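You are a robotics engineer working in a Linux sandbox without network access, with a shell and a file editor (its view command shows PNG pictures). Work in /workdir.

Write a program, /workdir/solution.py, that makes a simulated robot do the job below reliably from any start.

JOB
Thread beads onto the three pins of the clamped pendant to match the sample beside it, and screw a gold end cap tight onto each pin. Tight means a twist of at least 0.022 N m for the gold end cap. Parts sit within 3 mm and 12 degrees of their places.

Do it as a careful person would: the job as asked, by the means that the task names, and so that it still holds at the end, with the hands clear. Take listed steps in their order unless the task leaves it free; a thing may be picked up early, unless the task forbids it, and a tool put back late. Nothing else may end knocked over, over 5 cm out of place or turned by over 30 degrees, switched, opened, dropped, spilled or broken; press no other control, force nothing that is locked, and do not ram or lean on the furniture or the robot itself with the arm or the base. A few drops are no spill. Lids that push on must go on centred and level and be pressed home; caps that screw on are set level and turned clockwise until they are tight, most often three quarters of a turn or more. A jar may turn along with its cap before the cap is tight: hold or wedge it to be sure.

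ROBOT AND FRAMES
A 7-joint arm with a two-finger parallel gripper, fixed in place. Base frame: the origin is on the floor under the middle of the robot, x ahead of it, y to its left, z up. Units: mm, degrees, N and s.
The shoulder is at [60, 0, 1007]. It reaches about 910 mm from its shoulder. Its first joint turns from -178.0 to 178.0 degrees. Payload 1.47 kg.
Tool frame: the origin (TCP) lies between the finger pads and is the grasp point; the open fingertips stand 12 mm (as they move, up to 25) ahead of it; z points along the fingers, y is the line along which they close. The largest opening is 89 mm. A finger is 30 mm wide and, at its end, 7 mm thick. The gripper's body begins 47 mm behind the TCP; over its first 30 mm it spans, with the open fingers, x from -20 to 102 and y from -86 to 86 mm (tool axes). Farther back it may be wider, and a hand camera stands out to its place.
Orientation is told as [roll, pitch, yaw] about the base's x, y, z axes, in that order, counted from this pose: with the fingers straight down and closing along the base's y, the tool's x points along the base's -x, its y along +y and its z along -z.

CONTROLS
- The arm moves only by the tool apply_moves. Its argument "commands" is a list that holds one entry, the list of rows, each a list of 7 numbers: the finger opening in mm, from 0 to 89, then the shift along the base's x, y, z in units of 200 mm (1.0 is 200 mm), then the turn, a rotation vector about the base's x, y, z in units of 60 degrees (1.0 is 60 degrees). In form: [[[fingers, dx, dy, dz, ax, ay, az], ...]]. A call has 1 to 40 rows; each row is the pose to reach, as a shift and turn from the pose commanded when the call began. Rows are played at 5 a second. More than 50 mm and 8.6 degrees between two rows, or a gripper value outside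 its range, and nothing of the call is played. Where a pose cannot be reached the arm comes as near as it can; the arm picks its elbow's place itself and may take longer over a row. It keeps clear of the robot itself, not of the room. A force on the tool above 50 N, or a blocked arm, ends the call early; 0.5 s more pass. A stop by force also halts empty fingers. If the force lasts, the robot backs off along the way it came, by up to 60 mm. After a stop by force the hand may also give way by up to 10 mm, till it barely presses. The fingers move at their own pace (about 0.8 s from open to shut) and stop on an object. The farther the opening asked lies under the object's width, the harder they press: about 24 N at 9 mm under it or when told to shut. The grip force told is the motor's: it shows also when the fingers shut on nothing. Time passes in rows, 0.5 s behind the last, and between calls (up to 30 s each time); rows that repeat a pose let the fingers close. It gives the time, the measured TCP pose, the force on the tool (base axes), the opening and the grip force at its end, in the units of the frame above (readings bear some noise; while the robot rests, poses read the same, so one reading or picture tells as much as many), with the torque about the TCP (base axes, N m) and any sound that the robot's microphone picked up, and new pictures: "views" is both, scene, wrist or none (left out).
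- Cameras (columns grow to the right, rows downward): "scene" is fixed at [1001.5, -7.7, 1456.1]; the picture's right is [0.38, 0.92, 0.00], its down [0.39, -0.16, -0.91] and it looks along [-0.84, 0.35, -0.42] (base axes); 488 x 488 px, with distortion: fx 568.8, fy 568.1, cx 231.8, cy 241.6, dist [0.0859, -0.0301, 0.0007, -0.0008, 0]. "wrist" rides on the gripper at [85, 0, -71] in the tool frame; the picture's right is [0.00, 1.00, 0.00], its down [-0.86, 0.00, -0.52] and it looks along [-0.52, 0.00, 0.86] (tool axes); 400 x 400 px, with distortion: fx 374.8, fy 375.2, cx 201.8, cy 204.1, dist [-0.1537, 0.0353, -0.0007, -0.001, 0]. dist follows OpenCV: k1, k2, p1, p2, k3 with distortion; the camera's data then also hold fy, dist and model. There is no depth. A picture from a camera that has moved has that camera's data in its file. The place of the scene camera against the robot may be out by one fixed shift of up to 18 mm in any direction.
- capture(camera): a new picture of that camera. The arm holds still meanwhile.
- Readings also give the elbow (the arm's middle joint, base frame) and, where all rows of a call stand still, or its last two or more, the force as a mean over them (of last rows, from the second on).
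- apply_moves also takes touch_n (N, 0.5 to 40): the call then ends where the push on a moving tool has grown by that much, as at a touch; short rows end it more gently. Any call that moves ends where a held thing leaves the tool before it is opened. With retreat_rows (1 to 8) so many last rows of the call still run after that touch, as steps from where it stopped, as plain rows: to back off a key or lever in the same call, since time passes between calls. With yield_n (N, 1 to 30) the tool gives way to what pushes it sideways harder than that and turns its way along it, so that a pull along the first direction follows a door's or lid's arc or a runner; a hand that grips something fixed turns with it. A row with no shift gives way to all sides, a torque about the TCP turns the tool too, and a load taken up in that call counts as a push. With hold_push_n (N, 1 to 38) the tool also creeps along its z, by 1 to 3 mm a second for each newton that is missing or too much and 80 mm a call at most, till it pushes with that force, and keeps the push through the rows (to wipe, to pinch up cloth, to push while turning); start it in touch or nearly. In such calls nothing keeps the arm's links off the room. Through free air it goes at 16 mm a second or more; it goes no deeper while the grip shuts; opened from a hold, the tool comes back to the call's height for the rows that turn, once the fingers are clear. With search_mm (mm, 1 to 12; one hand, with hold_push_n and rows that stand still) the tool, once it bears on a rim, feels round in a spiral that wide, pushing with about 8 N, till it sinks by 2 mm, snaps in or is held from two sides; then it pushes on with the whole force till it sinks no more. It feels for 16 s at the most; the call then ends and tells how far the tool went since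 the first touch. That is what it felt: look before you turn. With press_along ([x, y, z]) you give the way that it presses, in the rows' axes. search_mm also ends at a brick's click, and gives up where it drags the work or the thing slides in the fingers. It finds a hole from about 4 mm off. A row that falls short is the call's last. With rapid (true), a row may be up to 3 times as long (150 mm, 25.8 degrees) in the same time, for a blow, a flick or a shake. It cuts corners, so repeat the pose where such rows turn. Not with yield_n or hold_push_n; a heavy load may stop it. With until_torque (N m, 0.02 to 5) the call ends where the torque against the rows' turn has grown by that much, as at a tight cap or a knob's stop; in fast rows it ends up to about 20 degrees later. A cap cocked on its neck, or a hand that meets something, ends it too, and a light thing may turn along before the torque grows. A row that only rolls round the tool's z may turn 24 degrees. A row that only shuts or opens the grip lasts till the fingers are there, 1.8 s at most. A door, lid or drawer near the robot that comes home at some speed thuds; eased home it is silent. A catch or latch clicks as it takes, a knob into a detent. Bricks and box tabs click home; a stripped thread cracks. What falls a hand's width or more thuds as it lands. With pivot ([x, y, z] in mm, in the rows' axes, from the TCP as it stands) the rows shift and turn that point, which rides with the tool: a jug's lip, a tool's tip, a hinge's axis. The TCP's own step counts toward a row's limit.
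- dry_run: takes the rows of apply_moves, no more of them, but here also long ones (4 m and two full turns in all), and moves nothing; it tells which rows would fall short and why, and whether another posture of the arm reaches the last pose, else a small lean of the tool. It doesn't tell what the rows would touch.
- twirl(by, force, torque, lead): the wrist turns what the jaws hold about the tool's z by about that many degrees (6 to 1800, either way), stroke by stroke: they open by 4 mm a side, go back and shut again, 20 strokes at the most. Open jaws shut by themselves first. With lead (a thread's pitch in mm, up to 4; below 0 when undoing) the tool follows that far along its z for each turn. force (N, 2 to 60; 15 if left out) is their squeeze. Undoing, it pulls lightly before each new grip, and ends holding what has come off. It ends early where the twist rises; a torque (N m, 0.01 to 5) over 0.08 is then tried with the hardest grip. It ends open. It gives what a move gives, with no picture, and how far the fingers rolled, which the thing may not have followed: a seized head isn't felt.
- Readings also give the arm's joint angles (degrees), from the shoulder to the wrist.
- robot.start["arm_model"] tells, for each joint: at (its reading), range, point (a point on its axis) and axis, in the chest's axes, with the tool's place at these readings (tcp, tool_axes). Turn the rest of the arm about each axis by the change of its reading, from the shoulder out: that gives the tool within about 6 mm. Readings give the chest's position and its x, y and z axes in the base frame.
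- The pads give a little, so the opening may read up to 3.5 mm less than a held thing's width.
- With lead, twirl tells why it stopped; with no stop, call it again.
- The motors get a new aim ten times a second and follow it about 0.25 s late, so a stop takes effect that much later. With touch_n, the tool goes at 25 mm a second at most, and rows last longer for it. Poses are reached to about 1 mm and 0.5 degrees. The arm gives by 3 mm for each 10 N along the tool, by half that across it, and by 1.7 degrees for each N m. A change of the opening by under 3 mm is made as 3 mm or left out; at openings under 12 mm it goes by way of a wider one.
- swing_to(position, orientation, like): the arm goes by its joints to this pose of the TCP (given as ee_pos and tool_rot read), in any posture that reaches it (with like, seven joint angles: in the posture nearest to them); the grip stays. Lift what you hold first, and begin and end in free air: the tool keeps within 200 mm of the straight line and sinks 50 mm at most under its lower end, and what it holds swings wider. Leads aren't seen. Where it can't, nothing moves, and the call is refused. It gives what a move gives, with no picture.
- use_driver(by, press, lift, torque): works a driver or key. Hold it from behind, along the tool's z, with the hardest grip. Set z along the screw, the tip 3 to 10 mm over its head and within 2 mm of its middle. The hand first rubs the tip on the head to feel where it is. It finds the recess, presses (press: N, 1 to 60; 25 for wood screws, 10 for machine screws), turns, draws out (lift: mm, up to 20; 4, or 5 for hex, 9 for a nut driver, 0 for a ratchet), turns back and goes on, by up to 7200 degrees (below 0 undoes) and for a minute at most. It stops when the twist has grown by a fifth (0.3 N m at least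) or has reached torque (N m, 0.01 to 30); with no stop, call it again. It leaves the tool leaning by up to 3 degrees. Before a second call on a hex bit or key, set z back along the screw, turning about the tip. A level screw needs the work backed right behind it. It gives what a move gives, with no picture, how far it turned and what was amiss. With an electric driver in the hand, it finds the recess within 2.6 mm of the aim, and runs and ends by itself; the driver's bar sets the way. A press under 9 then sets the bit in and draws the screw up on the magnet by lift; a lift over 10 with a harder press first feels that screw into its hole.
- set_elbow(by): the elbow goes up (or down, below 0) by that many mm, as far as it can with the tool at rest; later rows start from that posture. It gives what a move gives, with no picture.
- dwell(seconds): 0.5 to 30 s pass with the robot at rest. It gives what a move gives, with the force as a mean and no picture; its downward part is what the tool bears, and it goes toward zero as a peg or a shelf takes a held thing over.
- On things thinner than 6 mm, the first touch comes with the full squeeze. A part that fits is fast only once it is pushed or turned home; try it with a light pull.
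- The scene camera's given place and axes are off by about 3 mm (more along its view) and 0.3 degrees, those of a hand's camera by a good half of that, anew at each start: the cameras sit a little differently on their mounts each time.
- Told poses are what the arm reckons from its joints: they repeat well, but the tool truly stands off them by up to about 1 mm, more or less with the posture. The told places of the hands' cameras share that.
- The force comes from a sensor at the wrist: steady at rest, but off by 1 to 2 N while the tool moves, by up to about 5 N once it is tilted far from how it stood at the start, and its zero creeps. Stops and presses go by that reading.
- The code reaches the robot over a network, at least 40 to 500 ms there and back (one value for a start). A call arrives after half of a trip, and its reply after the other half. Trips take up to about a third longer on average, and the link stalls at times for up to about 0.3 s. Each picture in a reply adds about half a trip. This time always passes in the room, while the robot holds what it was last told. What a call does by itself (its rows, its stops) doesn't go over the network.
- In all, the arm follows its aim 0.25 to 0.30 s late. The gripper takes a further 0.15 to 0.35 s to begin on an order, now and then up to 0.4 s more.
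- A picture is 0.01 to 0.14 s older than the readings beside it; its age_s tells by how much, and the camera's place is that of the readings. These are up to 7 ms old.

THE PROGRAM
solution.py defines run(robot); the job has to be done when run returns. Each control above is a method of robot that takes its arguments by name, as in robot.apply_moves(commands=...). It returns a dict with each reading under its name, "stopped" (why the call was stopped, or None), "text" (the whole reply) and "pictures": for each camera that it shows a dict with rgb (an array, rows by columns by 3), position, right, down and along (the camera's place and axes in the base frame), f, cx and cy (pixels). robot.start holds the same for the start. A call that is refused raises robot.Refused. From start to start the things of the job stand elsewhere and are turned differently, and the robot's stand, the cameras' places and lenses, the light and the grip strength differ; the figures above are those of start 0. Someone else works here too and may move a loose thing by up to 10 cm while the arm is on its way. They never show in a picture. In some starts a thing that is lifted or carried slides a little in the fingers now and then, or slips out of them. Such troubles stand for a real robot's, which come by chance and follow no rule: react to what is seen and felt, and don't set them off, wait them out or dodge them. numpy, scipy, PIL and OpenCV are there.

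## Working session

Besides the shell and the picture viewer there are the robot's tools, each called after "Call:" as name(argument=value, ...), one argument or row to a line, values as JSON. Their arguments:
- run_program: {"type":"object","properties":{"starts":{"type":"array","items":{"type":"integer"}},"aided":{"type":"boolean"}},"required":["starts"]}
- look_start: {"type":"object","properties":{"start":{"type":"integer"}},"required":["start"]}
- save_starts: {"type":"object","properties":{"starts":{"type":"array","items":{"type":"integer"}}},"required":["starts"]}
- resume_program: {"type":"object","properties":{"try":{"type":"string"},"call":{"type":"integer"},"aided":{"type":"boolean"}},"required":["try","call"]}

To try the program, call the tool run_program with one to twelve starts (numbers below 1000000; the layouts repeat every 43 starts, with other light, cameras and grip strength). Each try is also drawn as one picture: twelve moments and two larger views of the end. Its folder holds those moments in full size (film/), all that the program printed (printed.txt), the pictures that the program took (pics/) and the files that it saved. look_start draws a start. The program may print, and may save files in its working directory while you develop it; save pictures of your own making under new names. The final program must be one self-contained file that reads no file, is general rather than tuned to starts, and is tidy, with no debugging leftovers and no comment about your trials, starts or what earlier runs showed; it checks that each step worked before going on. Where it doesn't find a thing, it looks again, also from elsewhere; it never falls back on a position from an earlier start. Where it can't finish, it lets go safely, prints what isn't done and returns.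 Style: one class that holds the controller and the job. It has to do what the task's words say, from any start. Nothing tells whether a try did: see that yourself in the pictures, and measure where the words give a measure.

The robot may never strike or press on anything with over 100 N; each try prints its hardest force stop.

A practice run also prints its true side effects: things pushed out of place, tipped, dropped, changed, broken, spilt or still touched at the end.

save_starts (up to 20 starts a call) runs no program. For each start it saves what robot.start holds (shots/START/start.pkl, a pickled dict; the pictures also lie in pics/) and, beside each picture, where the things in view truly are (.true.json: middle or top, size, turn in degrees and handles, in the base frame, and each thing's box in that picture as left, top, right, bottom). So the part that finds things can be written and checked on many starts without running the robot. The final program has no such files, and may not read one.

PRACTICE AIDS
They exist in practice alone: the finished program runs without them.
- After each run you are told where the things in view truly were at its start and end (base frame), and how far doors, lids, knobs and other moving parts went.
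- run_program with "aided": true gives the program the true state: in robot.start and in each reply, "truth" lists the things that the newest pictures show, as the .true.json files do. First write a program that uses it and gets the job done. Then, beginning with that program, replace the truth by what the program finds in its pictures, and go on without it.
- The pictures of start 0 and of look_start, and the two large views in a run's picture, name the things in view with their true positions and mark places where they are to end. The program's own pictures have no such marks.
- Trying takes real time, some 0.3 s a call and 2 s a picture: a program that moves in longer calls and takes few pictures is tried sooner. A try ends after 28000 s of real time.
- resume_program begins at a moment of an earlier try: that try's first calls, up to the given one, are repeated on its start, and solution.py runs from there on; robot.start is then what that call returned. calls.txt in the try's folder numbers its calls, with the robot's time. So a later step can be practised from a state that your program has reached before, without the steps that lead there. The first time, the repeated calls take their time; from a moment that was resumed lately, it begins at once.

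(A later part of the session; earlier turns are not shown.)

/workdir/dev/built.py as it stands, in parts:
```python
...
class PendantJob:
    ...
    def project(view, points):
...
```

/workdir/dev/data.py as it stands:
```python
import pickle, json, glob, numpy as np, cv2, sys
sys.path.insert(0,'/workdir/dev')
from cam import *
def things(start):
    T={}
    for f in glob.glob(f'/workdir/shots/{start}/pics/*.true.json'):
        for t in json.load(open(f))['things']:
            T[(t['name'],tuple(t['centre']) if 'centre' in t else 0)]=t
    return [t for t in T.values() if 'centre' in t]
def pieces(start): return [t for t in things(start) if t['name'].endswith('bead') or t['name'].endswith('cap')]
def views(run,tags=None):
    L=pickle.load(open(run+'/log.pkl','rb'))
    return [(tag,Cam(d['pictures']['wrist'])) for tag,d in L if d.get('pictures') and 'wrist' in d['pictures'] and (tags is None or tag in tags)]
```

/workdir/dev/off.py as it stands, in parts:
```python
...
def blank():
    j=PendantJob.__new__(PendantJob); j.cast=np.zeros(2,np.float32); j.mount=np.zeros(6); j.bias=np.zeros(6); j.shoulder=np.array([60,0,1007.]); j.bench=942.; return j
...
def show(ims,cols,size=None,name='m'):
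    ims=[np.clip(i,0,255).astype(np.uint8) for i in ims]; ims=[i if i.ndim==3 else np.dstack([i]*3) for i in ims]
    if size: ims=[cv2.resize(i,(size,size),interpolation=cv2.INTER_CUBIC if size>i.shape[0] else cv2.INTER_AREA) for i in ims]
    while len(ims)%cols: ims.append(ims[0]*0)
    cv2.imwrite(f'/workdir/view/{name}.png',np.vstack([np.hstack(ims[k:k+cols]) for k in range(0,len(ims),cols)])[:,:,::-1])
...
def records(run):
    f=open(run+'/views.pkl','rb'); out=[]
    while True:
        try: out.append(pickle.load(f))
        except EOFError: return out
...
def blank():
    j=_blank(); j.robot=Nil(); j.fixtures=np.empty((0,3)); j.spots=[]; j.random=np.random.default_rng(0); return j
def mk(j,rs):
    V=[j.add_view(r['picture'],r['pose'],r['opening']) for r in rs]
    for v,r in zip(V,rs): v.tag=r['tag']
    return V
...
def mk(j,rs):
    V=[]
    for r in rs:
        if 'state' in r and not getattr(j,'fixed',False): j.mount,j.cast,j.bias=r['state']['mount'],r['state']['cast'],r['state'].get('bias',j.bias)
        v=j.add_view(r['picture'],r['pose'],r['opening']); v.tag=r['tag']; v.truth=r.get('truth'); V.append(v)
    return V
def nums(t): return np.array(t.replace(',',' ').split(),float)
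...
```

Call:
run_program(
  starts=[2,3,21,39,14,23,31,33],
  aided=true,
)

```text
start 2: the program ran to its end; ended at 520 s after 207 calls; force stops 0; side effects: none; picture: runs/021_start2/film.png
truly, at the start (base frame, mm): pink barrel bead middle [333.0, 415.0, 947.0], turned -179.0 degrees; teal cube bead middle [89.0, 361.0, 951.0], turned 126.0 degrees; white round bead middle [369.0, 350.0, 947.0], turned -92.0 degrees; silver ribbed bead middle [-14.0, 509.0, 944.0], turned -78.0 degrees; purple hexagonal bead middle [476.0, 225.0, 946.0], turned -105.0 degrees; pink round bead middle [207.0, 391.0, 947.0], turned -134.0 degrees; blue barrel bead middle [296.0, 138.0, 947.0], turned 108.0 degrees; white cube bead middle [56.0, 516.0, 946.0], turned -34.0 degrees; pink barrel bead middle [232.0, 450.0, 947.0], turned 180.0 degrees; teal cube bead middle [208.0, 247.0, 946.0], turned -155.0 degrees; white round bead middle [10.0, 551.0, 947.0], turned -78.0 degrees; gold end cap middle [107.0, 420.0, 952.0], turned 63.0 degrees; gold end cap middle [504.0, 259.0, 947.0], turned -4.0 degrees; gold end cap middle [344.0, 218.0, 952.0], turned 28.0 degrees; teal barrel bead middle [130.0, 355.0, 952.0], turned -20.0 degrees; flocked bead board middle [124.0, 425.0, 942.0], turned -40.0 degrees
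truly, at the end (base frame, mm): pink barrel bead middle [211.0, 372.0, 1017.0], turned -68.0 degrees; teal cube bead middle [210.0, 372.0, 1031.0], turned 89.0 degrees; white round bead middle [259.0, 324.0, 1045.0], turned 179.0 degrees; silver ribbed bead middle [235.0, 349.0, 1014.0], turned 176.0 degrees; purple hexagonal bead middle [235.0, 348.0, 1025.0], turned 0.0 degrees; pink round bead middle [207.0, 391.0, 947.0], turned -134.0 degrees; blue barrel bead middle [296.0, 138.0, 947.0], turned 108.0 degrees; white cube bead middle [56.0, 516.0, 946.0], turned -34.0 degrees; pink barrel bead middle [259.0, 324.0, 1017.0], turned 69.0 degrees; teal cube bead middle [259.0, 324.0, 1031.0], turned -1.0 degrees; white round bead middle [211.0, 372.0, 1045.0], turned 12.0 degrees; gold end cap middle [107.0, 420.0, 952.0], turned 63.0 degrees; gold end cap middle [504.0, 259.0, 947.0], turned -4.0 degrees; gold end cap middle [344.0, 218.0, 952.0], turned 28.0 degrees; flocked bead board middle [124.0, 425.0, 942.0], turned -40.0 degrees; teal barrel bead middle [130.0, 355.0, 952.0], turned -20.0 degrees
truly, parts that move: bench scale tare button slides from 0 (shut) to 2 (open) mm: -0 at the start, -0 to -0 on the way, -0 at the end
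['# Not finished: the pink round piece cannot be gripped.', '# Pin 1: 3 beads on, cap not tight.', '# Pin 2: 2 beads on, cap not tight.', '# Pin 3: 3 beads on, cap not tight.'] 519.7

start 3: the program ran to its end; ended at 980 s after 414 calls; force stops 0; side effects: none; picture: runs/021_start3/film.png
truly, at the start (base frame, mm): pink barrel bead middle [394.0, 323.0, 952.0], turned -46.0 degrees; teal cube bead middle [136.0, 430.0, 949.0], turned -32.0 degrees; white round bead middle [548.0, 339.0, 947.0], turned -152.0 degrees; silver ribbed bead middle [119.0, 514.0, 949.0], turned 68.0 degrees; purple hexagonal bead middle [461.0, 165.0, 946.0], turned -10.0 degrees; pink round bead middle [351.0, 464.0, 947.0], turned 99.0 degrees; blue barrel bead middle [379.0, 271.0, 952.0], turned -52.0 degrees; white cube bead middle [229.0, 536.0, 951.0], turned -156.0 degrees; pink barrel bead middle [239.0, 488.0, 952.0], turned -103.0 degrees; teal cube bead middle [318.0, 286.0, 948.0], turned 35.0 degrees; white round bead middle [359.0, 528.0, 947.0], turned 65.0 degrees; gold end cap middle [204.0, 508.0, 952.0], turned -88.0 degrees; gold end cap middle [559.0, 218.0, 947.0], turned 108.0 degrees; gold end cap middle [414.0, 277.0, 952.0], turned -66.0 degrees; teal barrel bead middle [199.0, 425.0, 952.0], turned -13.0 degrees; flocked bead board middle [185.0, 494.0, 942.0], turned -33.0 degrees
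truly, at the end (base frame, mm): pink barrel bead middle [366.0, 360.0, 1017.0], turned -137.0 degrees; teal cube bead middle [318.0, 408.0, 1031.0], turned 90.0 degrees; white round bead middle [318.0, 407.0, 1045.0], turned -24.0 degrees; silver ribbed bead middle [341.0, 384.0, 1014.0], turned 99.0 degrees; purple hexagonal bead middle [341.0, 384.0, 1025.0], turned -62.0 degrees; pink round bead middle [342.0, 384.0, 1038.0], turned 144.0 degrees; blue barrel bead middle [341.0, 384.0, 1052.0], turned 158.0 degrees; white cube bead middle [342.0, 383.0, 1066.0], turned -91.0 degrees; pink barrel bead middle [317.0, 408.0, 1017.0], turned -24.0 degrees; teal cube bead middle [366.0, 359.0, 1031.0], turned -91.0 degrees; white round bead middle [366.0, 360.0, 1045.0], turned -14.0 degrees; gold end cap middle [317.0, 407.0, 1059.0], turned 18.0 degrees; gold end cap middle [341.0, 383.0, 1081.0], turned 139.0 degrees; gold end cap middle [365.0, 359.0, 1059.0], turned 129.0 degrees; purple round bead middle [440.0, 343.0, 952.0], turned -46.0 degrees; flocked bead board middle [414.0, 277.0, 942.0], turned -66.0 degrees
truly, parts that move: bench scale tare button slides from 0 (shut) to 2 (open) mm: -0 at the start, -0 to -0 on the way, -0 at the end
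['# Done: all beads are threaded and the three end caps are tight.'] 980.0

start 21: the program ran to its end; ended at 672 s after 264 calls; force stops 0; side effects: none; picture: runs/021_start21/film.png
truly, at the start (base frame, mm): pink barrel bead middle [357.0, 425.0, 952.0], turned -35.0 degrees; teal cube bead middle [129.0, 564.0, 951.0], turned -31.0 degrees; white round bead middle [400.0, 518.0, 947.0], turned 161.0 degrees; silver ribbed bead middle [128.0, 637.0, 949.0], turned 105.0 degrees; purple hexagonal bead middle [519.0, 327.0, 946.0], turned 76.0 degrees; pink round bead middle [361.0, 556.0, 947.0], turned 93.0 degrees; blue barrel bead middle [345.0, 356.0, 952.0], turned -35.0 degrees; white cube bead middle [303.0, 552.0, 946.0], turned -128.0 degrees; pink barrel bead middle [273.0, 529.0, 947.0], turned -60.0 degrees; teal cube bead middle [279.0, 421.0, 947.0], turned -159.0 degrees; white round bead middle [220.0, 710.0, 947.0], turned 4.0 degrees; gold end cap middle [168.0, 595.0, 952.0], turned -51.0 degrees; gold end cap middle [493.0, 377.0, 946.0], turned -45.0 degrees; gold end cap middle [391.0, 409.0, 952.0], turned -69.0 degrees; teal barrel bead middle [161.0, 525.0, 952.0], turned -31.0 degrees; flocked bead board middle [168.0, 595.0, 942.0], turned -51.0 degrees
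truly, at the end (base frame, mm): pink barrel bead middle [329.0, 466.0, 1017.0], turned -11.0 degrees; teal cube bead middle [281.0, 513.0, 1031.0], turned 6.0 degrees; white round bead middle [330.0, 465.0, 1045.0], turned 65.0 degrees; silver ribbed bead middle [305.0, 490.0, 1014.0], turned 112.0 degrees; purple hexagonal bead middle [306.0, 490.0, 1025.0], turned -179.0 degrees; pink round bead middle [305.0, 490.0, 1038.0], turned -177.0 degrees; blue barrel bead middle [305.0, 489.0, 1052.0], turned -78.0 degrees; white cube bead middle [307.0, 548.0, 946.0], turned -137.0 degrees; pink barrel bead middle [282.0, 513.0, 1017.0], turned -102.0 degrees; teal cube bead middle [329.0, 465.0, 1031.0], turned 92.0 degrees; white round bead middle [281.0, 514.0, 1045.0], turned 20.0 degrees; gold end cap middle [168.0, 595.0, 952.0], turned -51.0 degrees; gold end cap middle [493.0, 377.0, 946.0], turned -46.0 degrees; gold end cap middle [391.0, 409.0, 952.0], turned -69.0 degrees; teal barrel bead middle [161.0, 525.0, 952.0], turned -31.0 degrees; flocked bead board middle [168.0, 595.0, 942.0], turned -51.0 degrees
truly, parts that move: bench scale tare button slides from 0 (shut) to 2 (open) mm: -0 at the start, -0 to -0 on the way, -0 at the end
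['# Not finished: the pale cube piece cannot be gripped.', '# Pin 1: 3 beads on, cap not tight.', '# Pin 2: 4 beads on, cap not tight.', '# Pin 3: 3 beads on, cap not tight.'] 671.9

start 39: the program ran to its end; ended at 941 s after 316 calls; force stops 0; side effects: none; picture: runs/021_start39/film.png
truly, at the start (base frame, mm): teal cube bead middle [-6.0, 501.0, 946.0], turned 125.0 degrees; white round bead middle [315.0, 481.0, 947.0], turned -66.0 degrees; silver ribbed bead middle [41.0, 626.0, 949.0], turned -153.0 degrees; purple hexagonal bead middle [344.0, 316.0, 951.0], turned 41.0 degrees; pink round bead middle [202.0, 630.0, 947.0], turned -27.0 degrees; blue barrel bead middle [257.0, 331.0, 952.0], turned 54.0 degrees; white cube bead middle [125.0, 653.0, 951.0], turned 6.0 degrees; pink barrel bead middle [86.0, 425.0, 947.0], turned 112.0 degrees; teal cube bead middle [181.0, 329.0, 947.0], turned 134.0 degrees; white round bead middle [91.0, 715.0, 947.0], turned -76.0 degrees; gold end cap middle [99.0, 593.0, 952.0], turned -34.0 degrees; gold end cap middle [447.0, 372.0, 947.0], turned -73.0 degrees; gold end cap middle [294.0, 341.0, 952.0], turned -45.0 degrees; pink cube bead middle [294.0, 270.0, 951.0], turned -25.0 degrees; sample pendant stand middle [467.0, 253.0, 1014.0], turned -14.0 degrees; flocked bead board middle [294.0, 341.0, 942.0], turned -45.0 degrees
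truly, at the end (base frame, mm): pink barrel bead middle [223.0, 430.0, 1017.0], turned -58.0 degrees; teal cube bead middle [175.0, 479.0, 1031.0], turned 91.0 degrees; white round bead middle [224.0, 431.0, 1045.0], turned -141.0 degrees; silver ribbed bead middle [199.0, 455.0, 1014.0], turned -157.0 degrees; purple hexagonal bead middle [199.0, 454.0, 1025.0], turned 63.0 degrees; pink round bead middle [202.0, 630.0, 947.0], turned -27.0 degrees; white cube bead middle [125.0, 653.0, 951.0], turned 6.0 degrees; pink barrel bead middle [175.0, 479.0, 1017.0], turned -54.0 degrees; teal cube bead middle [223.0, 430.0, 1031.0], turned 92.0 degrees; white round bead middle [175.0, 479.0, 1045.0], turned 79.0 degrees; gold end cap middle [99.0, 593.0, 952.0], turned -34.0 degrees; gold end cap middle [447.0, 372.0, 947.0], turned -73.0 degrees; gold end cap middle [294.0, 341.0, 952.0], turned -45.0 degrees; teal barrel bead middle [113.0, 524.0, 952.0], turned -14.0 degrees; flocked bead board middle [99.0, 593.0, 942.0], turned -34.0 degrees; purple round bead middle [294.0, 411.0, 952.0], turned -25.0 degrees
truly, parts that move: bench scale tare button slides from 0 (shut) to 2 (open) mm: -0 at the start, -0 to -0 on the way, -0 at the end
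['# Not finished: the pink round piece could not be brought to its pin.', '# Pin 1: 3 beads on, cap not tight.', '# Pin 2: 2 beads on, cap not tight.', '# Pin 3: 3 beads on, cap not tight.'] 940.9

start 14: the program ran to its end; ended at 936 s after 414 calls; force stops 0; side effects: none; picture: runs/021_start14/film.png
truly, at the start (base frame, mm): pink barrel bead middle [248.0, 409.0, 947.0], turned -115.0 degrees; teal cube bead middle [85.0, 501.0, 947.0], turned -18.0 degrees; white round bead middle [472.0, 415.0, 947.0], turned 38.0 degrees; silver ribbed bead middle [231.0, 639.0, 944.0], turned 135.0 degrees; purple hexagonal bead middle [446.0, 437.0, 946.0], turned -49.0 degrees; pink round bead middle [307.0, 542.0, 947.0], turned -150.0 degrees; blue barrel bead middle [278.0, 293.0, 947.0], turned 51.0 degrees; white cube bead middle [204.0, 609.0, 951.0], turned -132.0 degrees; pink barrel bead middle [189.0, 458.0, 947.0], turned -160.0 degrees; teal cube bead middle [199.0, 380.0, 946.0], turned -44.0 degrees; white round bead middle [62.0, 678.0, 947.0], turned -28.0 degrees; gold end cap middle [157.0, 560.0, 952.0], turned -45.0 degrees; gold end cap middle [522.0, 383.0, 947.0], turned 149.0 degrees; gold end cap middle [376.0, 341.0, 952.0], turned -45.0 degrees; teal barrel bead middle [157.0, 489.0, 952.0], turned -25.0 degrees; flocked bead board middle [157.0, 560.0, 942.0], turned -45.0 degrees
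truly, at the end (base frame, mm): pink barrel bead middle [294.0, 431.0, 1017.0], turned 68.0 degrees; teal cube bead middle [246.0, 479.0, 1031.0], turned 178.0 degrees; white round bead middle [294.0, 430.0, 1045.0], turned 38.0 degrees; silver ribbed bead middle [271.0, 454.0, 1014.0], turned -151.0 degrees; purple hexagonal bead middle [270.0, 454.0, 1025.0], turned 59.0 degrees; pink round bead middle [271.0, 454.0, 1038.0], turned -68.0 degrees; blue barrel bead middle [270.0, 455.0, 1052.0], turned 138.0 degrees; white cube bead middle [270.0, 455.0, 1066.0], turned 177.0 degrees; pink barrel bead middle [246.0, 478.0, 1017.0], turned -169.0 degrees; teal cube bead middle [295.0, 430.0, 1031.0], turned 88.0 degrees; white round bead middle [247.0, 478.0, 1045.0], turned -1.0 degrees; gold end cap middle [294.0, 430.0, 1059.0], turned -58.0 degrees; gold end cap middle [270.0, 454.0, 1081.0], turned -119.0 degrees; gold end cap middle [246.0, 478.0, 1059.0], turned 77.0 degrees; purple round bead middle [376.0, 412.0, 952.0], turned -25.0 degrees; teal barrel bead middle [157.0, 489.0, 952.0], turned -25.0 degrees
truly, parts that move: bench scale tare button slides from 0 (shut) to 2 (open) mm: -0 at the start, -0 to -0 on the way, -0 at the end
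['# Done: all beads are threaded and the three end caps are tight.'] 936.4

start 23: the program ran to its end; ended at 971 s after 439 calls; force stops 0; side effects: none; picture: runs/021_start23/film.png
truly, at the start (base frame, mm): pink barrel bead middle [341.0, 235.0, 952.0], turned -25.0 degrees; teal cube bead middle [64.0, 369.0, 951.0], turned -120.0 degrees; white round bead middle [505.0, 233.0, 947.0], turned -121.0 degrees; silver ribbed bead middle [74.0, 412.0, 949.0], turned -176.0 degrees; purple hexagonal bead middle [427.0, 137.0, 949.0], turned -103.0 degrees; pink round bead middle [250.0, 262.0, 947.0], turned 29.0 degrees; blue barrel bead middle [283.0, 153.0, 947.0], turned 113.0 degrees; white cube bead middle [232.0, 507.0, 946.0], turned -127.0 degrees; pink barrel bead middle [150.0, 377.0, 952.0], turned -40.0 degrees; teal cube bead middle [305.0, 200.0, 951.0], turned -25.0 degrees; white round bead middle [204.0, 563.0, 947.0], turned -78.0 degrees; gold end cap middle [124.0, 399.0, 952.0], turned -47.0 degrees; gold end cap middle [544.0, 197.0, 947.0], turned 47.0 degrees; gold end cap middle [376.0, 200.0, 952.0], turned -45.0 degrees; teal barrel bead middle [121.0, 328.0, 952.0], turned -27.0 degrees; flocked bead board middle [124.0, 399.0, 942.0], turned -47.0 degrees
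truly, at the end (base frame, mm): pink barrel bead middle [294.0, 289.0, 1017.0], turned -111.0 degrees; teal cube bead middle [245.0, 337.0, 1031.0], turned 180.0 degrees; white round bead middle [295.0, 288.0, 1045.0], turned 156.0 degrees; silver ribbed bead middle [270.0, 313.0, 1014.0], turned -69.0 degrees; purple hexagonal bead middle [270.0, 313.0, 1025.0], turned 180.0 degrees; pink round bead middle [270.0, 313.0, 1038.0], turned 6.0 degrees; blue barrel bead middle [270.0, 313.0, 1052.0], turned 8.0 degrees; white cube bead middle [270.0, 313.0, 1066.0], turned 179.0 degrees; pink barrel bead middle [246.0, 337.0, 1017.0], turned -40.0 degrees; teal cube bead middle [294.0, 289.0, 1031.0], turned -2.0 degrees; white round bead middle [246.0, 337.0, 1045.0], turned -122.0 degrees; gold end cap middle [246.0, 337.0, 1059.0], turned -15.0 degrees; gold end cap middle [270.0, 313.0, 1081.0], turned 95.0 degrees; gold end cap middle [294.0, 289.0, 1059.0], turned 64.0 degrees; purple round bead middle [376.0, 270.0, 952.0], turned -25.0 degrees; teal barrel bead middle [121.0, 328.0, 952.0], turned -27.0 degrees
truly, parts that move: bench scale tare button slides from 0 (shut) to 2 (open) mm: -0 at the start, -0 to -0 on the way, -0 at the end; glass cleaner spray trigger turns from 0 (shut) to 20 (open) degrees: -0 at the start, -0 to -0 on the way, -0 at the end
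['# Done: all beads are threaded and the three end caps are tight.'] 970.6

start 31: the program ran to its end; ended at 634 s after 260 calls; force stops 0; side effects: none; picture: runs/021_start31/film.png
truly, at the start (base frame, mm): pink barrel bead middle [413.0, 94.0, 947.0], turned -106.0 degrees; teal cube bead middle [370.0, 140.0, 946.0], turned 60.0 degrees; white round bead middle [566.0, -104.0, 947.0], turned 99.0 degrees; silver ribbed bead middle [381.0, 365.0, 944.0], turned 143.0 degrees; purple hexagonal bead middle [449.0, -148.0, 951.0], turned -73.0 degrees; pink round bead middle [561.0, 200.0, 947.0], turned 115.0 degrees; blue barrel bead middle [361.0, -84.0, 946.0], turned 89.0 degrees; white cube bead middle [572.0, 249.0, 946.0], turned 53.0 degrees; pink barrel bead middle [428.0, 214.0, 952.0], turned -90.0 degrees; teal cube bead middle [388.0, -49.0, 951.0], turned 19.0 degrees; white round bead middle [589.0, 327.0, 947.0], turned -93.0 degrees; gold end cap middle [448.0, 241.0, 952.0], turned -87.0 degrees; gold end cap middle [553.0, -161.0, 947.0], turned -102.0 degrees; gold end cap middle [420.0, -72.0, 952.0], turned 158.0 degrees; teal barrel bead middle [401.0, 188.0, 952.0], turned -67.0 degrees; flocked bead board middle [448.0, 241.0, 942.0], turned -87.0 degrees
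truly, at the end (base frame, mm): pink barrel bead middle [462.0, 45.0, 1017.0], turned 147.0 degrees; teal cube bead middle [462.0, 114.0, 1031.0], turned 43.0 degrees; white round bead middle [462.0, 46.0, 1045.0], turned 113.0 degrees; silver ribbed bead middle [463.0, 81.0, 1014.0], turned 143.0 degrees; purple hexagonal bead middle [462.0, 79.0, 1025.0], turned -46.0 degrees; pink round bead middle [463.0, 80.0, 1038.0], turned 40.0 degrees; blue barrel bead middle [361.0, -84.0, 946.0], turned 89.0 degrees; white cube bead middle [572.0, 249.0, 946.0], turned 53.0 degrees; pink barrel bead middle [463.0, 115.0, 1017.0], turned -45.0 degrees; teal cube bead middle [462.0, 46.0, 1031.0], turned 45.0 degrees; white round bead middle [463.0, 114.0, 1045.0], turned -113.0 degrees; gold end cap middle [448.0, 241.0, 952.0], turned -87.0 degrees; gold end cap middle [553.0, -161.0, 947.0], turned -102.0 degrees; gold end cap middle [420.0, -72.0, 952.0], turned 158.0 degrees; pink cube bead middle [399.0, -146.0, 951.0], turned -73.0 degrees; flocked bead board middle [451.0, -98.0, 942.0], turned -93.0 degrees
truly, parts that move: bench scale tare button slides from 0 (shut) to 2 (open) mm: -0 at the start, -0 to -0 on the way, -0 at the end
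['# Not finished: the blue barrel piece could not be brought to its pin.', '# Pin 1: 3 beads on, cap not tight.', '# Pin 2: 3 beads on, cap not tight.', '# Pin 3: 3 beads on, cap not tight.'] 633.8

start 33: the program ran to its end; ended at 74 s after 28 calls; force stops 0; side effects: none; picture: runs/021_start33/film.png
truly, at the start (base frame, mm): pink barrel bead middle [417.0, 358.0, 952.0], turned 37.0 degrees; teal cube bead middle [180.0, 506.0, 951.0], turned -134.0 degrees; white round bead middle [518.0, 388.0, 952.0], turned 92.0 degrees; silver ribbed bead middle [64.0, 619.0, 944.0], turned 79.0 degrees; purple hexagonal bead middle [503.0, 318.0, 951.0], turned -15.0 degrees; pink round bead middle [354.0, 565.0, 947.0], turned 124.0 degrees; blue barrel bead middle [438.0, 284.0, 952.0], turned 157.0 degrees; white cube bead middle [295.0, 573.0, 947.0], turned 107.0 degrees; pink barrel bead middle [253.0, 510.0, 952.0], turned 153.0 degrees; teal cube bead middle [301.0, 366.0, 946.0], turned -118.0 degrees; white round bead middle [161.0, 613.0, 947.0], turned 85.0 degrees; gold end cap middle [172.0, 548.0, 952.0], turned -178.0 degrees; gold end cap middle [532.0, 436.0, 947.0], turned 137.0 degrees; gold end cap middle [473.0, 352.0, 952.0], turned 5.0 degrees; teal barrel bead middle [225.0, 447.0, 952.0], turned -20.0 degrees; flocked bead board middle [218.0, 518.0, 942.0], turned -40.0 degrees
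truly, at the end (base frame, mm): pink barrel bead middle [417.0, 358.0, 952.0], turned 37.0 degrees; teal cube bead middle [180.0, 506.0, 951.0], turned -134.0 degrees; white round bead middle [518.0, 388.0, 952.0], turned 92.0 degrees; silver ribbed bead middle [64.0, 619.0, 944.0], turned 79.0 degrees; purple hexagonal bead middle [503.0, 318.0, 951.0], turned -15.0 degrees; pink round bead middle [354.0, 565.0, 947.0], turned 124.0 degrees; blue barrel bead middle [438.0, 284.0, 952.0], turned 157.0 degrees; white cube bead middle [295.0, 573.0, 947.0], turned 107.0 degrees; pink barrel bead middle [253.0, 510.0, 952.0], turned 153.0 degrees; teal cube bead middle [301.0, 366.0, 946.0], turned -118.0 degrees; white round bead middle [161.0, 613.0, 947.0], turned 85.0 degrees; gold end cap middle [172.0, 548.0, 952.0], turned -178.0 degrees; gold end cap middle [532.0, 436.0, 947.0], turned 137.0 degrees; gold end cap middle [473.0, 352.0, 952.0], turned 5.0 degrees; sample pendant stand middle [640.0, 270.0, 1014.0], turned -53.0 degrees; pink cube bead middle [475.0, 277.0, 951.0], turned -15.0 degrees
truly, parts that move: bench scale tare button slides from 0 (shut) to 2 (open) mm: -0 at the start, -0 to -0 on the way, -0 at the end
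['# Not finished: row 1 steps farther than a row can; nothing moved.', '# Pin 1: 0 beads on, cap not tight.', '# Pin 2: 0 beads on, cap not tight.', '# Pin 3: 0 beads on, cap not tight.'] 73.7
```

```bash
cd /workdir; cat > dev/L.sh <<'EOF'
#!/bin/bash
# L.sh run pattern n : log from the last/first match of the pattern on
f=/workdir/runs/$1/calls.log
n=$(grep -n "$2" $f | head -1 | cut -d: -f1)
tail -n +$n $f | grep -v '^# view' | sed 's/mean force.*//; s/; the commanded.*//; s/ T=\[[^]]*\]//' | cut -c1-${4:-200} | head -$3
EOF
cat > dev/S.sh <<'EOF'
#!/bin/bash
grep '^# ' /workdir/runs/$1/calls.log | grep -v '^# view\|tints\|tips\|entry\|^# pins\|^# bias' | cut -c1-150
EOF
chmod +x dev/L.sh dev/S.sh; tail -12 runs/021_start33/calls.log | cut -c1-330; for s in 2 21; do echo == $s; dev/S.sh 021_start$s | tail -12; done
```

```text
23 apply 9  t=58.3 p=[80.7, 631.4, 1236.5] r=[0.1, 30.8, -135.0] F=[0.0, -0.2, 0.3] T=[0.01, 0.04, 0.02] w=88.4/0.0 j=[76, 28, 39, 48, -45, 92, 56] e=1247  mean force: [0.4, 0.04, 0.55] 
# view 13 ['look_down', 'survey']
# sample namespace(match=np.float32(0.7142725), turn=np.float64(124.0), place=array([637.84, 271.41, 940.8 ]))
24 apply 14  t=65.0 p=[408.9, 396.4, 1149.5] r=[-0.1, -5.4, -48.5] F=[0.3, 0.2, -0.6] T=[-0.03, 0.06, 0.0] w=88.4/0.0 j=[22, 18, 40, 68, -17, 100, -74] e=1273  
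25 apply 9  t=67.6 p=[586.3, 272.9, 1103.1] r=[0.0, -24.9, -2.1] F=[0.3, 0.0, 0.1] T=[0.01, 0.05, 0.0] w=88.4/0.1 j=[-1, 7, 35, 95, -21, 60, -137] e=1292  mean force: [0.63, -0.07, -0.03] 
# view 14 ['side_views', 'read_sample']
26 apply 14  t=71.3 p=[587.7, 264.8, 1133.3] r=[0.2, -24.9, -73.7] F=[0.0, 0.2, 0.4] T=[0.02, -0.02, 0.01] w=88.4/0.1 j=[37, 47, 4, 22, -30, 118, -79] e=1169  out of reach, approached as far as the arm can: row 12 (row 12: the arm is stretched; short by 2.0 mm and 7.0 degrees) 
# Not finished: row 1 steps farther than a row can; nothing moved.
# Pin 1: 0 beads on, cap not tight.
# Pin 2: 0 beads on, cap not tight.
# Pin 3: 0 beads on, cap not tight.
27 apply 2  t=73.7 p=[535.1, 237.6, 1177.3] r=[-0.1, -25.0, -73.6] F=[0.2, 0.3, 0.0] T=[-0.02, 0.01, -0.02] w=88.4/0.1 j=[36, 25, 5, 51, -27, 113, -75] e=1250  
== 2
# hover [-0.03  0.49] 0.86
# inspect pink [206.67 391.6  949.  ] round lying [206.53 391.32 947.98 136.2   90.     0.  ] -0.3 0.87 | hexagonal lying 0.63
# grip [195.56 401.84 969.31 136.2  -30.  ] [-2.5   0.   26.07] False 60  831 room 5.8 0.92
# hover [-0.27  0.66] 0.93
# inspect pink [206.3  391.63 949.  ] round lying [206.44 391.37 948.   135.99  90.     0.  ] -0.3 0.87 | hexagonal lying 0.67
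# grip [195.5  401.93 969.33 135.99 -30.  ] [-2.5   0.   26.07] False 60  900 room 5.9 0.94
# hover [-0.01  0.5 ] 0.92
# inspect pink [206.32 391.44 949.  ] round lying [206.78 391.03 947.74 137.28  90.     0.  ] -0.6 0.84 | hexagonal lying 0.62
# Not finished: the pink round piece cannot be gripped.
# Pin 1: 3 beads on, cap not tight.
# Pin 2: 2 beads on, cap not tight.
# Pin 3: 3 beads on, cap not tight.
== 21
# gripped [ 0.49 -0.   19.35] 13.3
# in hand barrel -0.4 0.84 -0.4 0.84 0.0
# down to -36.1 -0.7 13.3
# inspect pale [301.88 551.66 948.7 ] cube standing [301.76 551.86 946.25   0.     0.     7.53] 0.0 1.06 | cube lying 0.73
# grip [290.88 560.19 969.38 142.53 -30.  ] [-0.3  -0.   26.88] False -30  706 room 0.4 0.77
# hover [0.32 0.14] 0.75
# gripped [ 0.41 -0.   30.28] 0.0
# inspect pale [305.98 547.41 948.7 ] cube standing [305.44 547.77 945.43   0.     0.     0.  ] -0.8 1.06 | cube lying 0.77
# Not finished: the pale cube piece cannot be gripped.
# Pin 1: 3 beads on, cap not tight.
# Pin 2: 4 beads on, cap not tight.
# Pin 3: 3 beads on, cap not tight.
```

```bash
cd /workdir; echo == 39; dev/S.sh 021_start39 | tail -52 | head -22; echo == 31; dev/S.sh 021_start31 | tail -62 | head -22
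```

```text
== 39
# inspect pink [202.9  630.76 947.62] round lying [202.33 631.15 947.67  59.19  90.     0.  ] -1.0 0.46 | cube lying 0.43
# inspect pink [202.33 631.15 947.67] round lying [202.9  630.74 947.63  62.52  90.     0.  ] -1.1 0.46 | cube lying 0.44
# grip [202.9  630.74 964.73 152.52   0.  ] [ 0.   0.  17.1] False 0 end 447 room 46.6 0.69
# hover [-0.68  0.47] 0.77
# inspect pink [203.94 631.26 949.4 ] round lying [202.93 630.82 947.34  62.68  90.     0.  ] -1.4 0.54 | cube lying 0.53
# inspect pink [202.93 630.82 947.34] round lying [202.53 631.   948.23  63.64  90.     0.  ] -0.5 0.52 | cube lying 0.51
# inspect pink [202.53 631.   948.23] round lying [202.61 630.91 947.94  63.47  90.     0.  ] -0.8 0.52 | cube lying 0.5
# grip [207.3  640.3  965.04  63.47   0.  ] [-10.5   0.   17.1] False 90  493 room 68.2 1.0
# hover [0.21 0.93] 0.71
# inspect pink [203.39 630.69 949.4 ] round lying [202.92 630.91 947.72  60.01  90.     0.  ] -1.0 0.52 | cube lying 0.51
# inspect pink [202.92 630.91 947.72] round lying [202.82 631.09 947.91  60.39  90.     0.  ] -0.8 0.49 | cube lying 0.48
# inspect pink [202.82 631.09 947.91] round lying [202.89 630.97 947.82  60.03  90.     0.  ] -0.9 0.5 | cube lying 0.49
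# grip [202.89 630.97 964.92 150.03   0.  ] [ 0.   0.  17.1] False 0 end 522 room 45.1 0.75
# hover [-0.69  0.14] 0.72
# inspect pink [203.17 631.4  949.4 ] round lying [202.85 630.75 947.38  63.92  90.     0.  ] -1.3 0.53 | cube lying 0.49
# inspect pink [202.85 630.75 947.38] round lying [202.54 630.95 947.94  63.68  90.     0.  ] -0.8 0.54 | cube lying 0.49
# grip [207.2  640.36 965.04  63.68   0.  ] [-10.5  -0.   17.1] False 90  562 room 68.5 1.0
# hover [0.52 0.92] 0.74
# inspect pink [203.76 630.67 949.4 ] round lying [202.63 630.98 947.29  60.22  90.     0.  ] -1.4 0.56 | cube lying 0.53
# inspect pink [202.63 630.98 947.29] round lying [202.61 631.03 947.45  60.29  90.     0.  ] -1.3 0.56 | cube lying 0.48
# grip [202.61 631.03 964.55 -29.71   0.  ] [ 0.   0.  17.1] False 0 end 594 room 37.4 0.77
# hover [ 0.38 -0.5 ] 0.67
== 31
# gripped [-0.2  -0.   22.04] 14.3
# in hand ribbed -1.0 1.37 -1.0 1.37 0.0
# down to -70.2 1.1 14.3
# inspect purple [502.6  -49.63 949.7 ] round standing [503.49 -51.68 953.21   0.     0.     0.  ] 5.8 0.84 | barrel standing 0.69
# inspect purple [ 448.95 -150.43  949.7 ] hexagonal standing [ 449.42 -148.35  952.5     0.      0.     47.99] 5.8 0.94 | round standing 0.75
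# grip [ 450.67 -142.49  972.9    77.99    0.  ] [-6.   0.  20.4] True 0  135 room 3.7 0.45
# hover [-0.01 -0.44] 0.95
# gripped [-5.78  0.   20.62] 15.5
# in hand hexagonal -0.6 1.28 -0.6 1.28 0.0
# down to -60.9 1.2 15.5
# inspect pink [562.65 200.02 949.7 ] round standing [561.81 199.36 947.66   0.     0.     0.  ] 0.2 0.99 | round leaning 0.7
# grip [556.02 200.91 967.31 165.     0.  ] [-6.    0.   19.65] True 0  17 room 11.8 0.03
# hover [ 0.61 -0.02] 0.98
# gripped [-6.01  0.   19.34] 15.2
# in hand round 0.5 0.64 0.5 0.64 0.0
# down to -49.6 0.2 15.2
# inspect blue [361.35 -84.13 949.7 ] barrel lying [361.27 -84.56 947.36  -1.06  90.     0.  ] -0.1 0.76 | cube leaning 0.5
# grip [370.84 -84.74 968.54  -1.06 -12.  ] [-4.96 -0.   22.71] False 78  244 room 29.1 0.5
# hover [-0.14 -0.08] 1.13
# inspect blue [361.2  -85.26 949.7 ] barrel lying [360.84 -84.29 947.32  -1.24  90.     0.  ] -0.2 0.94 | cube lying 0.41
# grip [370.41 -84.5  968.51  -1.24 -12.  ] [-4.96  0.   22.71] False 78  312 room 29.3 0.5
# hover [-0.28 -0.2 ] 1.13
```

```bash
cd /workdir; dev/L.sh 021_start31 'inspect blue' 14; echo; dev/L.sh 021_start39 'round lying' 24; echo;  dev/L.sh 021_start2 'round lying' 14;  echo; dev/L.sh 021_start21 'inspect pale .30' 14
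```

```text
# inspect blue [361.35 -84.13 949.7 ] barrel lying [361.27 -84.56 947.36  -1.06  90.     0.  ] -0.1 0.76 | cube leaning 0.5
# grip [370.84 -84.74 968.54  -1.06 -12.  ] [-4.96 -0.   22.71] False 78  244 room 29.1 0.5
# entry [375.41 -84.82 990.06  -1.06 -12.  ]
178 apply 17  t=451.4 p=[375.9, -84.3, 989.7] r=[0.0, -12.3, 179.0] F=[0.0, -0.1, 0.2] w=22.3/0.0 j=[-39, -20, 23, 130, 4, 80, -18] e=1299  
179 apply 2  t=452.4 p=[375.6, -84.8, 989.8] r=[0.0, -12.1, 179.0] F=[0.0, -0.1, 0.2] w=22.3/0.1 j=[-39, -20, 23, 130, 4, 80, -19] e=1298  
#T blue barrel bead [361.0, -84.0, 946.0] local [-5.1 -0.5 45.9] yaw 89.0 tilt 90
# hover [-0.14 -0.08] 1.13
180 apply 9 {'touch_n': 4} t=454.6 p=[371.8, -84.7, 973.5] r=[0.0, -12.2, 179.0] F=[-0.3, 0.2, 0.5] w=22.3/0.0 j=[-39, -20, 23, 133, 4, 78, -19] e=1298 stopped in row 8: the force on the tool changed 
181 apply 1  t=455.4 p=[375.3, -84.9, 990.1] r=[0.1, -11.9, 179.0] F=[-0.3, 0.1, 0.2] w=22.3/0.1 j=[-39, -21, 22, 130, 4, 80, -18] e=1298  
182 apply 10  t=458.1 p=[302.4, -102.9, 1036.1] r=[0.0, 0.0, 149.8] F=[-0.3, -0.1, 0.0] w=88.3/0.0 j=[-44, -45, 15, 141, 10, 83, -5] e=1250  
183 apply 7  t=460.2 p=[406.0, -69.7, 1010.8] r=[0.0, 0.0, 149.9] F=[-0.3, 0.2, 0.2] w=88.3/0.1 j=[-45, -28, 28, 133, 13, 73, 6] e=1288  
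#T gold end cap [420.0, -72.0, 952.0] local [13.3 -5.  58.8] yaw 158.0 tilt 0
# inspect blue [361.2  -85.26 949.7 ] barrel lying [360.84 -84.29 947.32  -1.24  90.     0.  ] -0.2 0.94 | cube lying 0.41
# grip [370.41 -84.5  968.51  -1.24 -12.  ] [-4.96  0.   22.71] False 78  312 room 29.3 0.5

# inspect pink [203.31 631.42 949.4 ] round lying [203.02 630.77 947.4   64.66  90.     0.  ] -1.3 0.51 | cube lying 0.48
183 apply 12  t=507.8 p=[231.1, 562.6, 1071.4] r=[0.2, 20.3, -105.1] F=[0.7, 0.0, -0.4] w=87.6/0.0 j=[51, 6, 23, 100, -3, 54, 0] e=1293  
184 apply 6  t=510.0 p=[173.8, 656.9, 1071.5] r=[0.1, 20.1, -105.2] F=[0.7, 0.1, -0.3] w=87.6/0.1 j=[62, 24, 25, 77, -15, 62, 14] e=1255  
# inspect pink [203.02 630.77 947.4 ] round lying [202.74 630.98 947.77  62.58  90.     0.  ] -0.9 0.52 | cube lying 0.5
185 apply 12  t=516.6 p=[283.2, 613.6, 1017.7] r=[0.2, 19.9, -45.3] F=[0.8, 0.1, -0.2] w=87.6/0.0 j=[40, 35, 36, 71, -1, 71, -65] e=1224  
186 apply 6  t=518.8 p=[172.8, 611.3, 1018.1] r=[0.2, 19.9, -45.4] F=[0.9, 0.0, -0.3] w=87.6/0.1 j=[43, 25, 39, 86, 1, 62, -57] e=1256  
# inspect pink [202.74 630.98 947.77] round lying [202.63 630.93 947.84  65.19  90.     0.  ] -0.9 0.5 | cube lying 0.48
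# grip [207.03 640.46 964.94  65.19   0.  ] [-10.5   0.   17.1] False 90  354 room 70.5 1.0
# entry [207.03 640.46 986.94  65.19   0.  ]
187 apply 12  t=527.5 p=[207.3, 640.4, 987.4] r=[-0.2, 0.0, -115.0] F=[0.4, -0.1, 0.0] w=25.5/0.1 j=[67, 42, 19, 55, -13, 85, 18] e=1190  
188 apply 2  t=528.7 p=[207.1, 640.3, 987.1] r=[-0.2, 0.0, -114.9] F=[0.5, -0.2, -0.4] w=25.5/0.2 j=[67, 42, 19, 55, -13, 85, 18] e=1190  
#T pink round bead [202.0, 630.0, 947.0] local [-11.5  -0.1  40.1] yaw -27.0 tilt 90
# hover [0.51 1.  ] 0.7
189 apply 10 {'touch_n': 4} t=530.6 p=[207.1, 640.9, 980.7] r=[-0.1, 0.0, -115.0] F=[0.5, -0.4, 0.5] w=25.5/0.3 j=[67, 42, 19, 56, -13, 84, 18] e=1191 stopped in row 5: the force on the tool changed b
190 apply 1  t=531.6 p=[206.4, 640.2, 986.0] r=[-0.2, -0.1, -114.4] F=[0.6, 0.0, -0.5] w=25.5/0.0 j=[67, 42, 19, 55, -13, 84, 17] e=1191  
191 apply 10  t=534.5 p=[264.0, 575.0, 1018.2] r=[0.5, 20.2, -75.2] F=[0.6, 0.0, -0.2] w=88.4/0.0 j=[40, 16, 31, 97, 5, 53, -39] e=1277  
192 apply 6  t=536.6 p=[166.8, 629.0, 1018.2] r=[-0.1, 20.0, -75.1] F=[0.8, -0.2, -0.3] w=88.4/0.1 j=[51, 21, 32, 91, -3, 53, -24] e=1265  
# inspect pink [203.1  631.26 949.4 ] round lying [202.82 630.89 947.47  62.59  90.     0.  ] -1.2 0.56 | cube lying 0.54
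193 apply 12  t=541.8 p=[192.2, 557.6, 1071.5] r=[0.2, 19.9, -134.9] F=[0.5, 0.1, -0.6] w=88.4/0.1 j=[58, 6, 24, 99, -16, 61, 43] e=1294  
194 apply 6  t=544.1 p=[191.1, 668.3, 1071.8] r=[0.1, 20.0, -135.1] F=[0.4, -0.2, -0.6] w=88.4/0.1 j=[68, 32, 24, 64, -27, 73, 47] e=1230  
# inspect pink [202.82 630.89 947.47] round lying [202.6  631.06 947.74  60.67  90.     0.  ] -1.0 0.51 | cube lying 0.47
195 apply 12  t=550.9 p=[264.1, 575.9, 1017.5] r=[-0.1, 19.8, -75.2] F=[0.9, 0.2, -0.4] w=88.4/0.1 j=[32, 18, 40, 96, 0, 54, -36] e=1274  
196 apply 6  t=553.1 p=[167.0, 628.7, 1018.2] r=[-0.1, 19.8, -75.2] F=[0.6, -0.1, -0.4] w=88.4/0.0 j=[45, 22, 40, 91, -8, 53, -21] e=1262  
# inspect pink [202.6  631.06 947.74] round lying [202.82 630.95 947.43  61.56  90.     0.  ] -1.3 0.51 | cube lying 0.48

# inspect pink [206.2  390.42 949.  ] round lying [206.24 390.61 948.09 131.54  90.     0.  ] -0.2 0.65 | round lying 0.56
40 apply 11  t=112.3 p=[291.6, 453.2, 1038.4] r=[0.0, 0.1, -44.9] F=[0.4, -0.1, -0.1] w=87.8/0.1 j=[73, 6, -10, 98, 1, 76, -73] e=1293  
41 apply 8  t=114.6 p=[184.4, 447.3, 1012.6] r=[0.0, 0.1, -44.9] F=[-0.1, 0.1, 0.1] w=87.8/0.1 j=[77, -3, -2, 112, 0, 70, -61] e=1302  
# inspect pink [231.42 450.3  949.  ] barrel standing [231.73 450.11 948.19   0.     0.     0.  ] 0.7 0.96 | round standing 0.66
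# grip [233.29 455.9  967.09  75.     0.  ] [-6.  -0.  18.9] True 0  103 room 5.8 0.55
# entry [233.29 455.9  989.09  75.     0.  ]
42 apply 11  t=120.7 p=[234.0, 456.1, 989.0] r=[-0.2, -0.1, -104.9] F=[0.1, 0.2, -0.2] w=22.3/0.0 j=[72, 3, -3, 110, 0, 67, -6] e=1297  
43 apply 2  t=121.7 p=[233.8, 456.0, 989.0] r=[-0.2, 0.0, -104.8] F=[0.3, 0.4, -0.2] w=22.3/0.1 j=[72, 3, -3, 110, 0, 67, -6] e=1297  
#T pink barrel bead [232.0, 450.0, 947.0] local [-6.3 -0.1 42. ] yaw 180.0 tilt 0
# hover [ 0.42 -0.27] 0.73
44 apply 9 {'touch_n': 4} t=124.2 p=[233.1, 455.5, 969.9] r=[-0.2, -0.1, -104.8] F=[-0.1, -0.4, 0.8] w=22.3/0.0 j=[72, 3, -3, 112, 0, 64, -6] e=1296 stopped in row 9: the force on the tool changed by 
45 apply 1  t=125.0 p=[233.0, 455.6, 971.0] r=[-0.2, 0.0, -104.8] F=[0.0, -0.1, -0.3] w=22.3/0.2 j=[72, 3, -3, 112, 0, 64, -6] e=1296  
46 apply 2  t=126.6 p=[233.1, 455.6, 971.1] r=[-0.1, 0.0, -104.8] F=[0.2, -0.4, -0.2] w=13.0/28.1 j=[72, 3, -3, 112, 0, 64, -6] e=1296  
# gripped [-5.66  0.   22.91] 13.0

# inspect pale [301.57 551.25 948.7 ] cube standing [301.7  551.62 946.09   0.     0.     7.33] -0.1 0.99 | cube leaning 0.72
113 apply 14  t=297.6 p=[426.7, 449.2, 1072.6] r=[-0.2, 20.0, -104.7] F=[0.8, 0.6, 0.8] w=87.7/0.1 j=[21, 6, 28, 99, 7, 58, -30] e=1293  
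114 apply 9  t=300.1 p=[368.6, 543.9, 1073.1] r=[0.1, 20.0, -105.1] F=[0.6, 1.2, 0.9] w=87.7/0.0 j=[32, 16, 31, 89, -4, 58, -12] e=1277  
# inspect pale [399.14 517.63 948.7 ] round standing [398.82 518.2  946.1    0.     0.     0.  ] -0.4 0.92 | barrel standing 0.78
# grip [398.82 518.2  965.75  45.     0.  ] [ 0.    0.   19.65] True 0  34 room 8.2 0.41
# entry [398.82 518.2  987.75  45.     0.  ]
115 apply 8  t=305.8 p=[398.3, 518.0, 987.9] r=[0.0, 0.1, -135.1] F=[0.8, 0.5, 0.6] w=25.8/0.0 j=[41, 32, 23, 73, -12, 78, 19] e=1231  
116 apply 2  t=306.9 p=[398.2, 518.2, 988.2] r=[0.0, 0.1, -135.1] F=[0.8, 0.5, 0.5] w=25.8/0.0 j=[41, 32, 23, 73, -12, 78, 19] e=1231  
#T white round bead [400.0, 518.0, 947.0] local [ 1.1  1.4 41.2] yaw 161.0 tilt 0
# hover [0.44 0.05] 0.79
117 apply 10 {'touch_n': 4} t=309.7 p=[398.8, 518.3, 965.1] r=[0.0, 0.1, -135.1] F=[0.6, 0.8, 0.7] w=25.8/0.1 j=[41, 32, 23, 76, -12, 74, 19] e=1230  
118 apply 2  t=311.1 p=[398.8, 518.3, 965.2] r=[0.0, 0.1, -135.1] F=[0.6, 0.8, 0.7] w=14.3/27.3 j=[41, 32, 23, 76, -12, 74, 19] e=1230  
# gripped [-0.09  0.   19.1 ] 14.3
119 apply 1  t=312.2 p=[398.8, 517.9, 987.8] r=[0.0, 0.1, -135.1] F=[1.1, 0.8, 0.3] w=14.3/27.6 j=[41, 32, 23, 73, -12, 78, 19] e=1231  
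```

```bash
cd /workdir; n=$(grep -n 'False 60' runs/021_start2/calls.log | head -1 | cut -d: -f1); tail -n +$((n-1)) runs/021_start2/calls.log | grep -v '^# view' | sed 's/mean force.*//; s/; the commanded.*//' | cut -c1-200 | head -9;  n=$(grep -n '142.53 -30' runs/021_start21/calls.log | head -1 | cut -d: -f1); tail -n +$((n-1)) runs/021_start21/calls.log | grep -v '^# view' | sed 's/mean force.*//; s/; the commanded.*//' | cut -c1-200 | head -12; grep 'inspect blue' -B3 runs/021_start31/calls.log | grep view | head -3;  grep 'round lying' -B4 runs/021_start39/calls.log | grep view | head -4; grep 'False 60' -B6 runs/021_start2/calls.log | grep view | head -2; grep '142.53 -30' -B6 -A6 runs/021_start21/calls.log | grep view
```

```text
# inspect pink [206.39 392.29 949.  ] round lying [206.36 391.24 947.82 137.09  90.     0.  ] -0.5 0.81 | round standing 0.62
# grip [195.23 401.59 969.15 137.09 -30.  ] [-2.5  -0.   26.07] False 60  635 room 5.5 0.98
# entry [ 181.68  414.18 1001.2   137.09  -30.  ]
177 apply 4  t=460.7 p=[182.1, 414.1, 1000.9] r=[0.2, -29.9, -42.9] F=[-0.5, 0.9, 0.1] T=[-0.08, -0.05, -0.01] w=25.9/0.1 j=[62, 6, 26, 106, -25, 90, -44] e=1293  
178 apply 2  t=461.7 p=[187.5, 408.6, 987.8] r=[0.1, -30.1, -42.9] F=[-0.6, 1.1, 0.0] T=[-0.12, -0.07, -0.03] w=25.9/0.0 j=[62, 6, 25, 108, -25, 87, -44] e=1294  
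#T pink round bead [207.0, 391.0, 947.0] local [-2.3  0.3 48.5] yaw -134.0 tilt 90
# hover [0.19 0.15] 0.88
179 apply 9 {'touch_n': 4} t=463.9 p=[193.7, 403.5, 974.1] r=[0.0, -30.1, -42.9] F=[0.4, 1.0, 0.9] T=[-0.16, 0.02, -0.08] w=25.9/0.0 j=[61, 5, 25, 111, -25, 85, -44] e=1294 stopped in row 8: the force
180 apply 2  t=464.9 p=[181.2, 413.6, 1001.2] r=[0.1, -30.0, -42.9] F=[-0.1, 0.9, 0.0] T=[-0.09, -0.01, -0.04] w=25.9/0.0 j=[62, 6, 26, 106, -25, 90, -44] e=1293  
# inspect pale [301.88 551.66 948.7 ] cube standing [301.76 551.86 946.25   0.     0.     7.53] 0.0 1.06 | cube lying 0.73
# grip [290.88 560.19 969.38 142.53 -30.  ] [-0.3  -0.   26.88] False -30  706 room 0.4 0.77
# entry [ 276.2   571.45 1001.42  142.53  -30.  ]
256 apply 9  t=652.6 p=[276.1, 571.7, 1000.9] r=[0.0, -29.8, -37.2] F=[0.0, 1.3, 0.5] T=[-0.17, 0.05, -0.08] w=27.2/0.1 j=[73, 42, 13, 54, -34, 100, -60] e=1189  
257 apply 2  t=653.7 p=[282.3, 566.7, 987.6] r=[-0.2, -29.9, -37.2] F=[0.1, 0.8, 0.4] T=[-0.1, 0.06, -0.06] w=27.2/0.0 j=[72, 41, 14, 58, -34, 98, -59] e=1195  
#T white cube bead [303.0, 552.0, 946.0] local [-1.3  1.  48.7] yaw -128.0 tilt 0
# hover [0.32 0.14] 0.75
258 apply 9 {'touch_n': 4} t=656.2 p=[290.9, 560.4, 970.1] r=[-0.2, -29.9, -37.2] F=[0.1, 0.8, 0.3] T=[-0.11, 0.05, -0.06] w=27.2/0.0 j=[70, 40, 14, 64, -34, 94, -58] e=1201  
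259 apply 2  t=657.9 p=[290.2, 561.0, 972.7] r=[0.0, -29.9, -37.2] F=[-0.5, 0.8, 4.3] T=[-0.12, 0.04, -0.07] w=0.0/20.2 j=[70, 39, 14, 63, -34, 94, -58] e=1201  
# gripped [ 0.41 -0.   30.28] 0.0
260 apply 2  t=660.0 p=[290.1, 560.8, 972.9] r=[-0.2, -30.0, -37.2] F=[0.4, 0.5, 0.2] T=[-0.08, 0.08, -0.06] w=26.9/0.1 j=[70, 40, 14, 63, -34, 94, -58] e=1200  
261 apply 2  t=661.2 p=[276.5, 570.7, 999.0] r=[0.2, -30.1, -37.7] F=[0.1, 1.2, 0.4] T=[-0.16, 0.07, -0.08] w=26.9/0.1 j=[73, 42, 13, 54, -35, 100, -59] e=1189  
# view 69 ['close_views', 'inspect']
# view 70 ['close_views', 'inspect']
# view 73 ['close_views', 'inspect']
# view 71 ['close_views', 'inspect']
# view 72 ['close_views', 'inspect']
# view 73 ['close_views', 'inspect']
# view 74 ['close_views', 'inspect']
# view 75 ['close_views', 'inspect']
# view 76 ['close_views', 'inspect']
# view 91 ['close_views', 'inspect']
# view 92 ['close_views', 'inspect']
# view 93 ['pick_up', 'bring']
```

```bash
cd /workdir/dev; cat > t32.py <<'EOF'
from off import *
# t32.py  run:view:x,y,z ...  crops round a place
ims=[]
for a in sys.argv[1:]:
    run,ks,p=a.split(':'); rs=records('/workdir/runs/'+run); j=blank(); p=nums(p)
    for k in ks.split(','):
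        v=mk(j,[rs[int(k)]])[0]; c=j.project(v,p); s=375/np.linalg.norm(p-v.place); kk=300/(2*50*s)
        M=np.array([[kk,0,150-kk*c[0]],[0,kk,150-kk*c[1]]]); ims.append(cv2.warpAffine(v.rgb,M,(300,300),flags=cv2.INTER_CUBIC))
show(ims,4)
EOF
grep -n 'view 7[0-9] ' ../runs/021_start2/calls.log | head; python t32.py 021_start31:69,70,71,72:361,-84,946 021_start39:73,74,75,76:202,630,947 021_start21:91,92,93,94:303,552,946 021_start2:71,72,73,74:207,391,947
```

```text
336:# view 70 ['close_views', 'inspect']
339:# view 71 ['close_views', 'inspect']
341:# view 72 ['close_views', 'inspect']
348:# view 73 ['pick_up', 'bring']
357:# view 74 ['bring', 'thread_bead']
365:# view 75 ['close_views', 'inspect']
367:# view 76 ['close_views', 'inspect']
374:# view 77 ['pick_up', 'bring']
379:# view 78 ['close_views', 'inspect']
381:# view 79 ['close_views', 'inspect']
```

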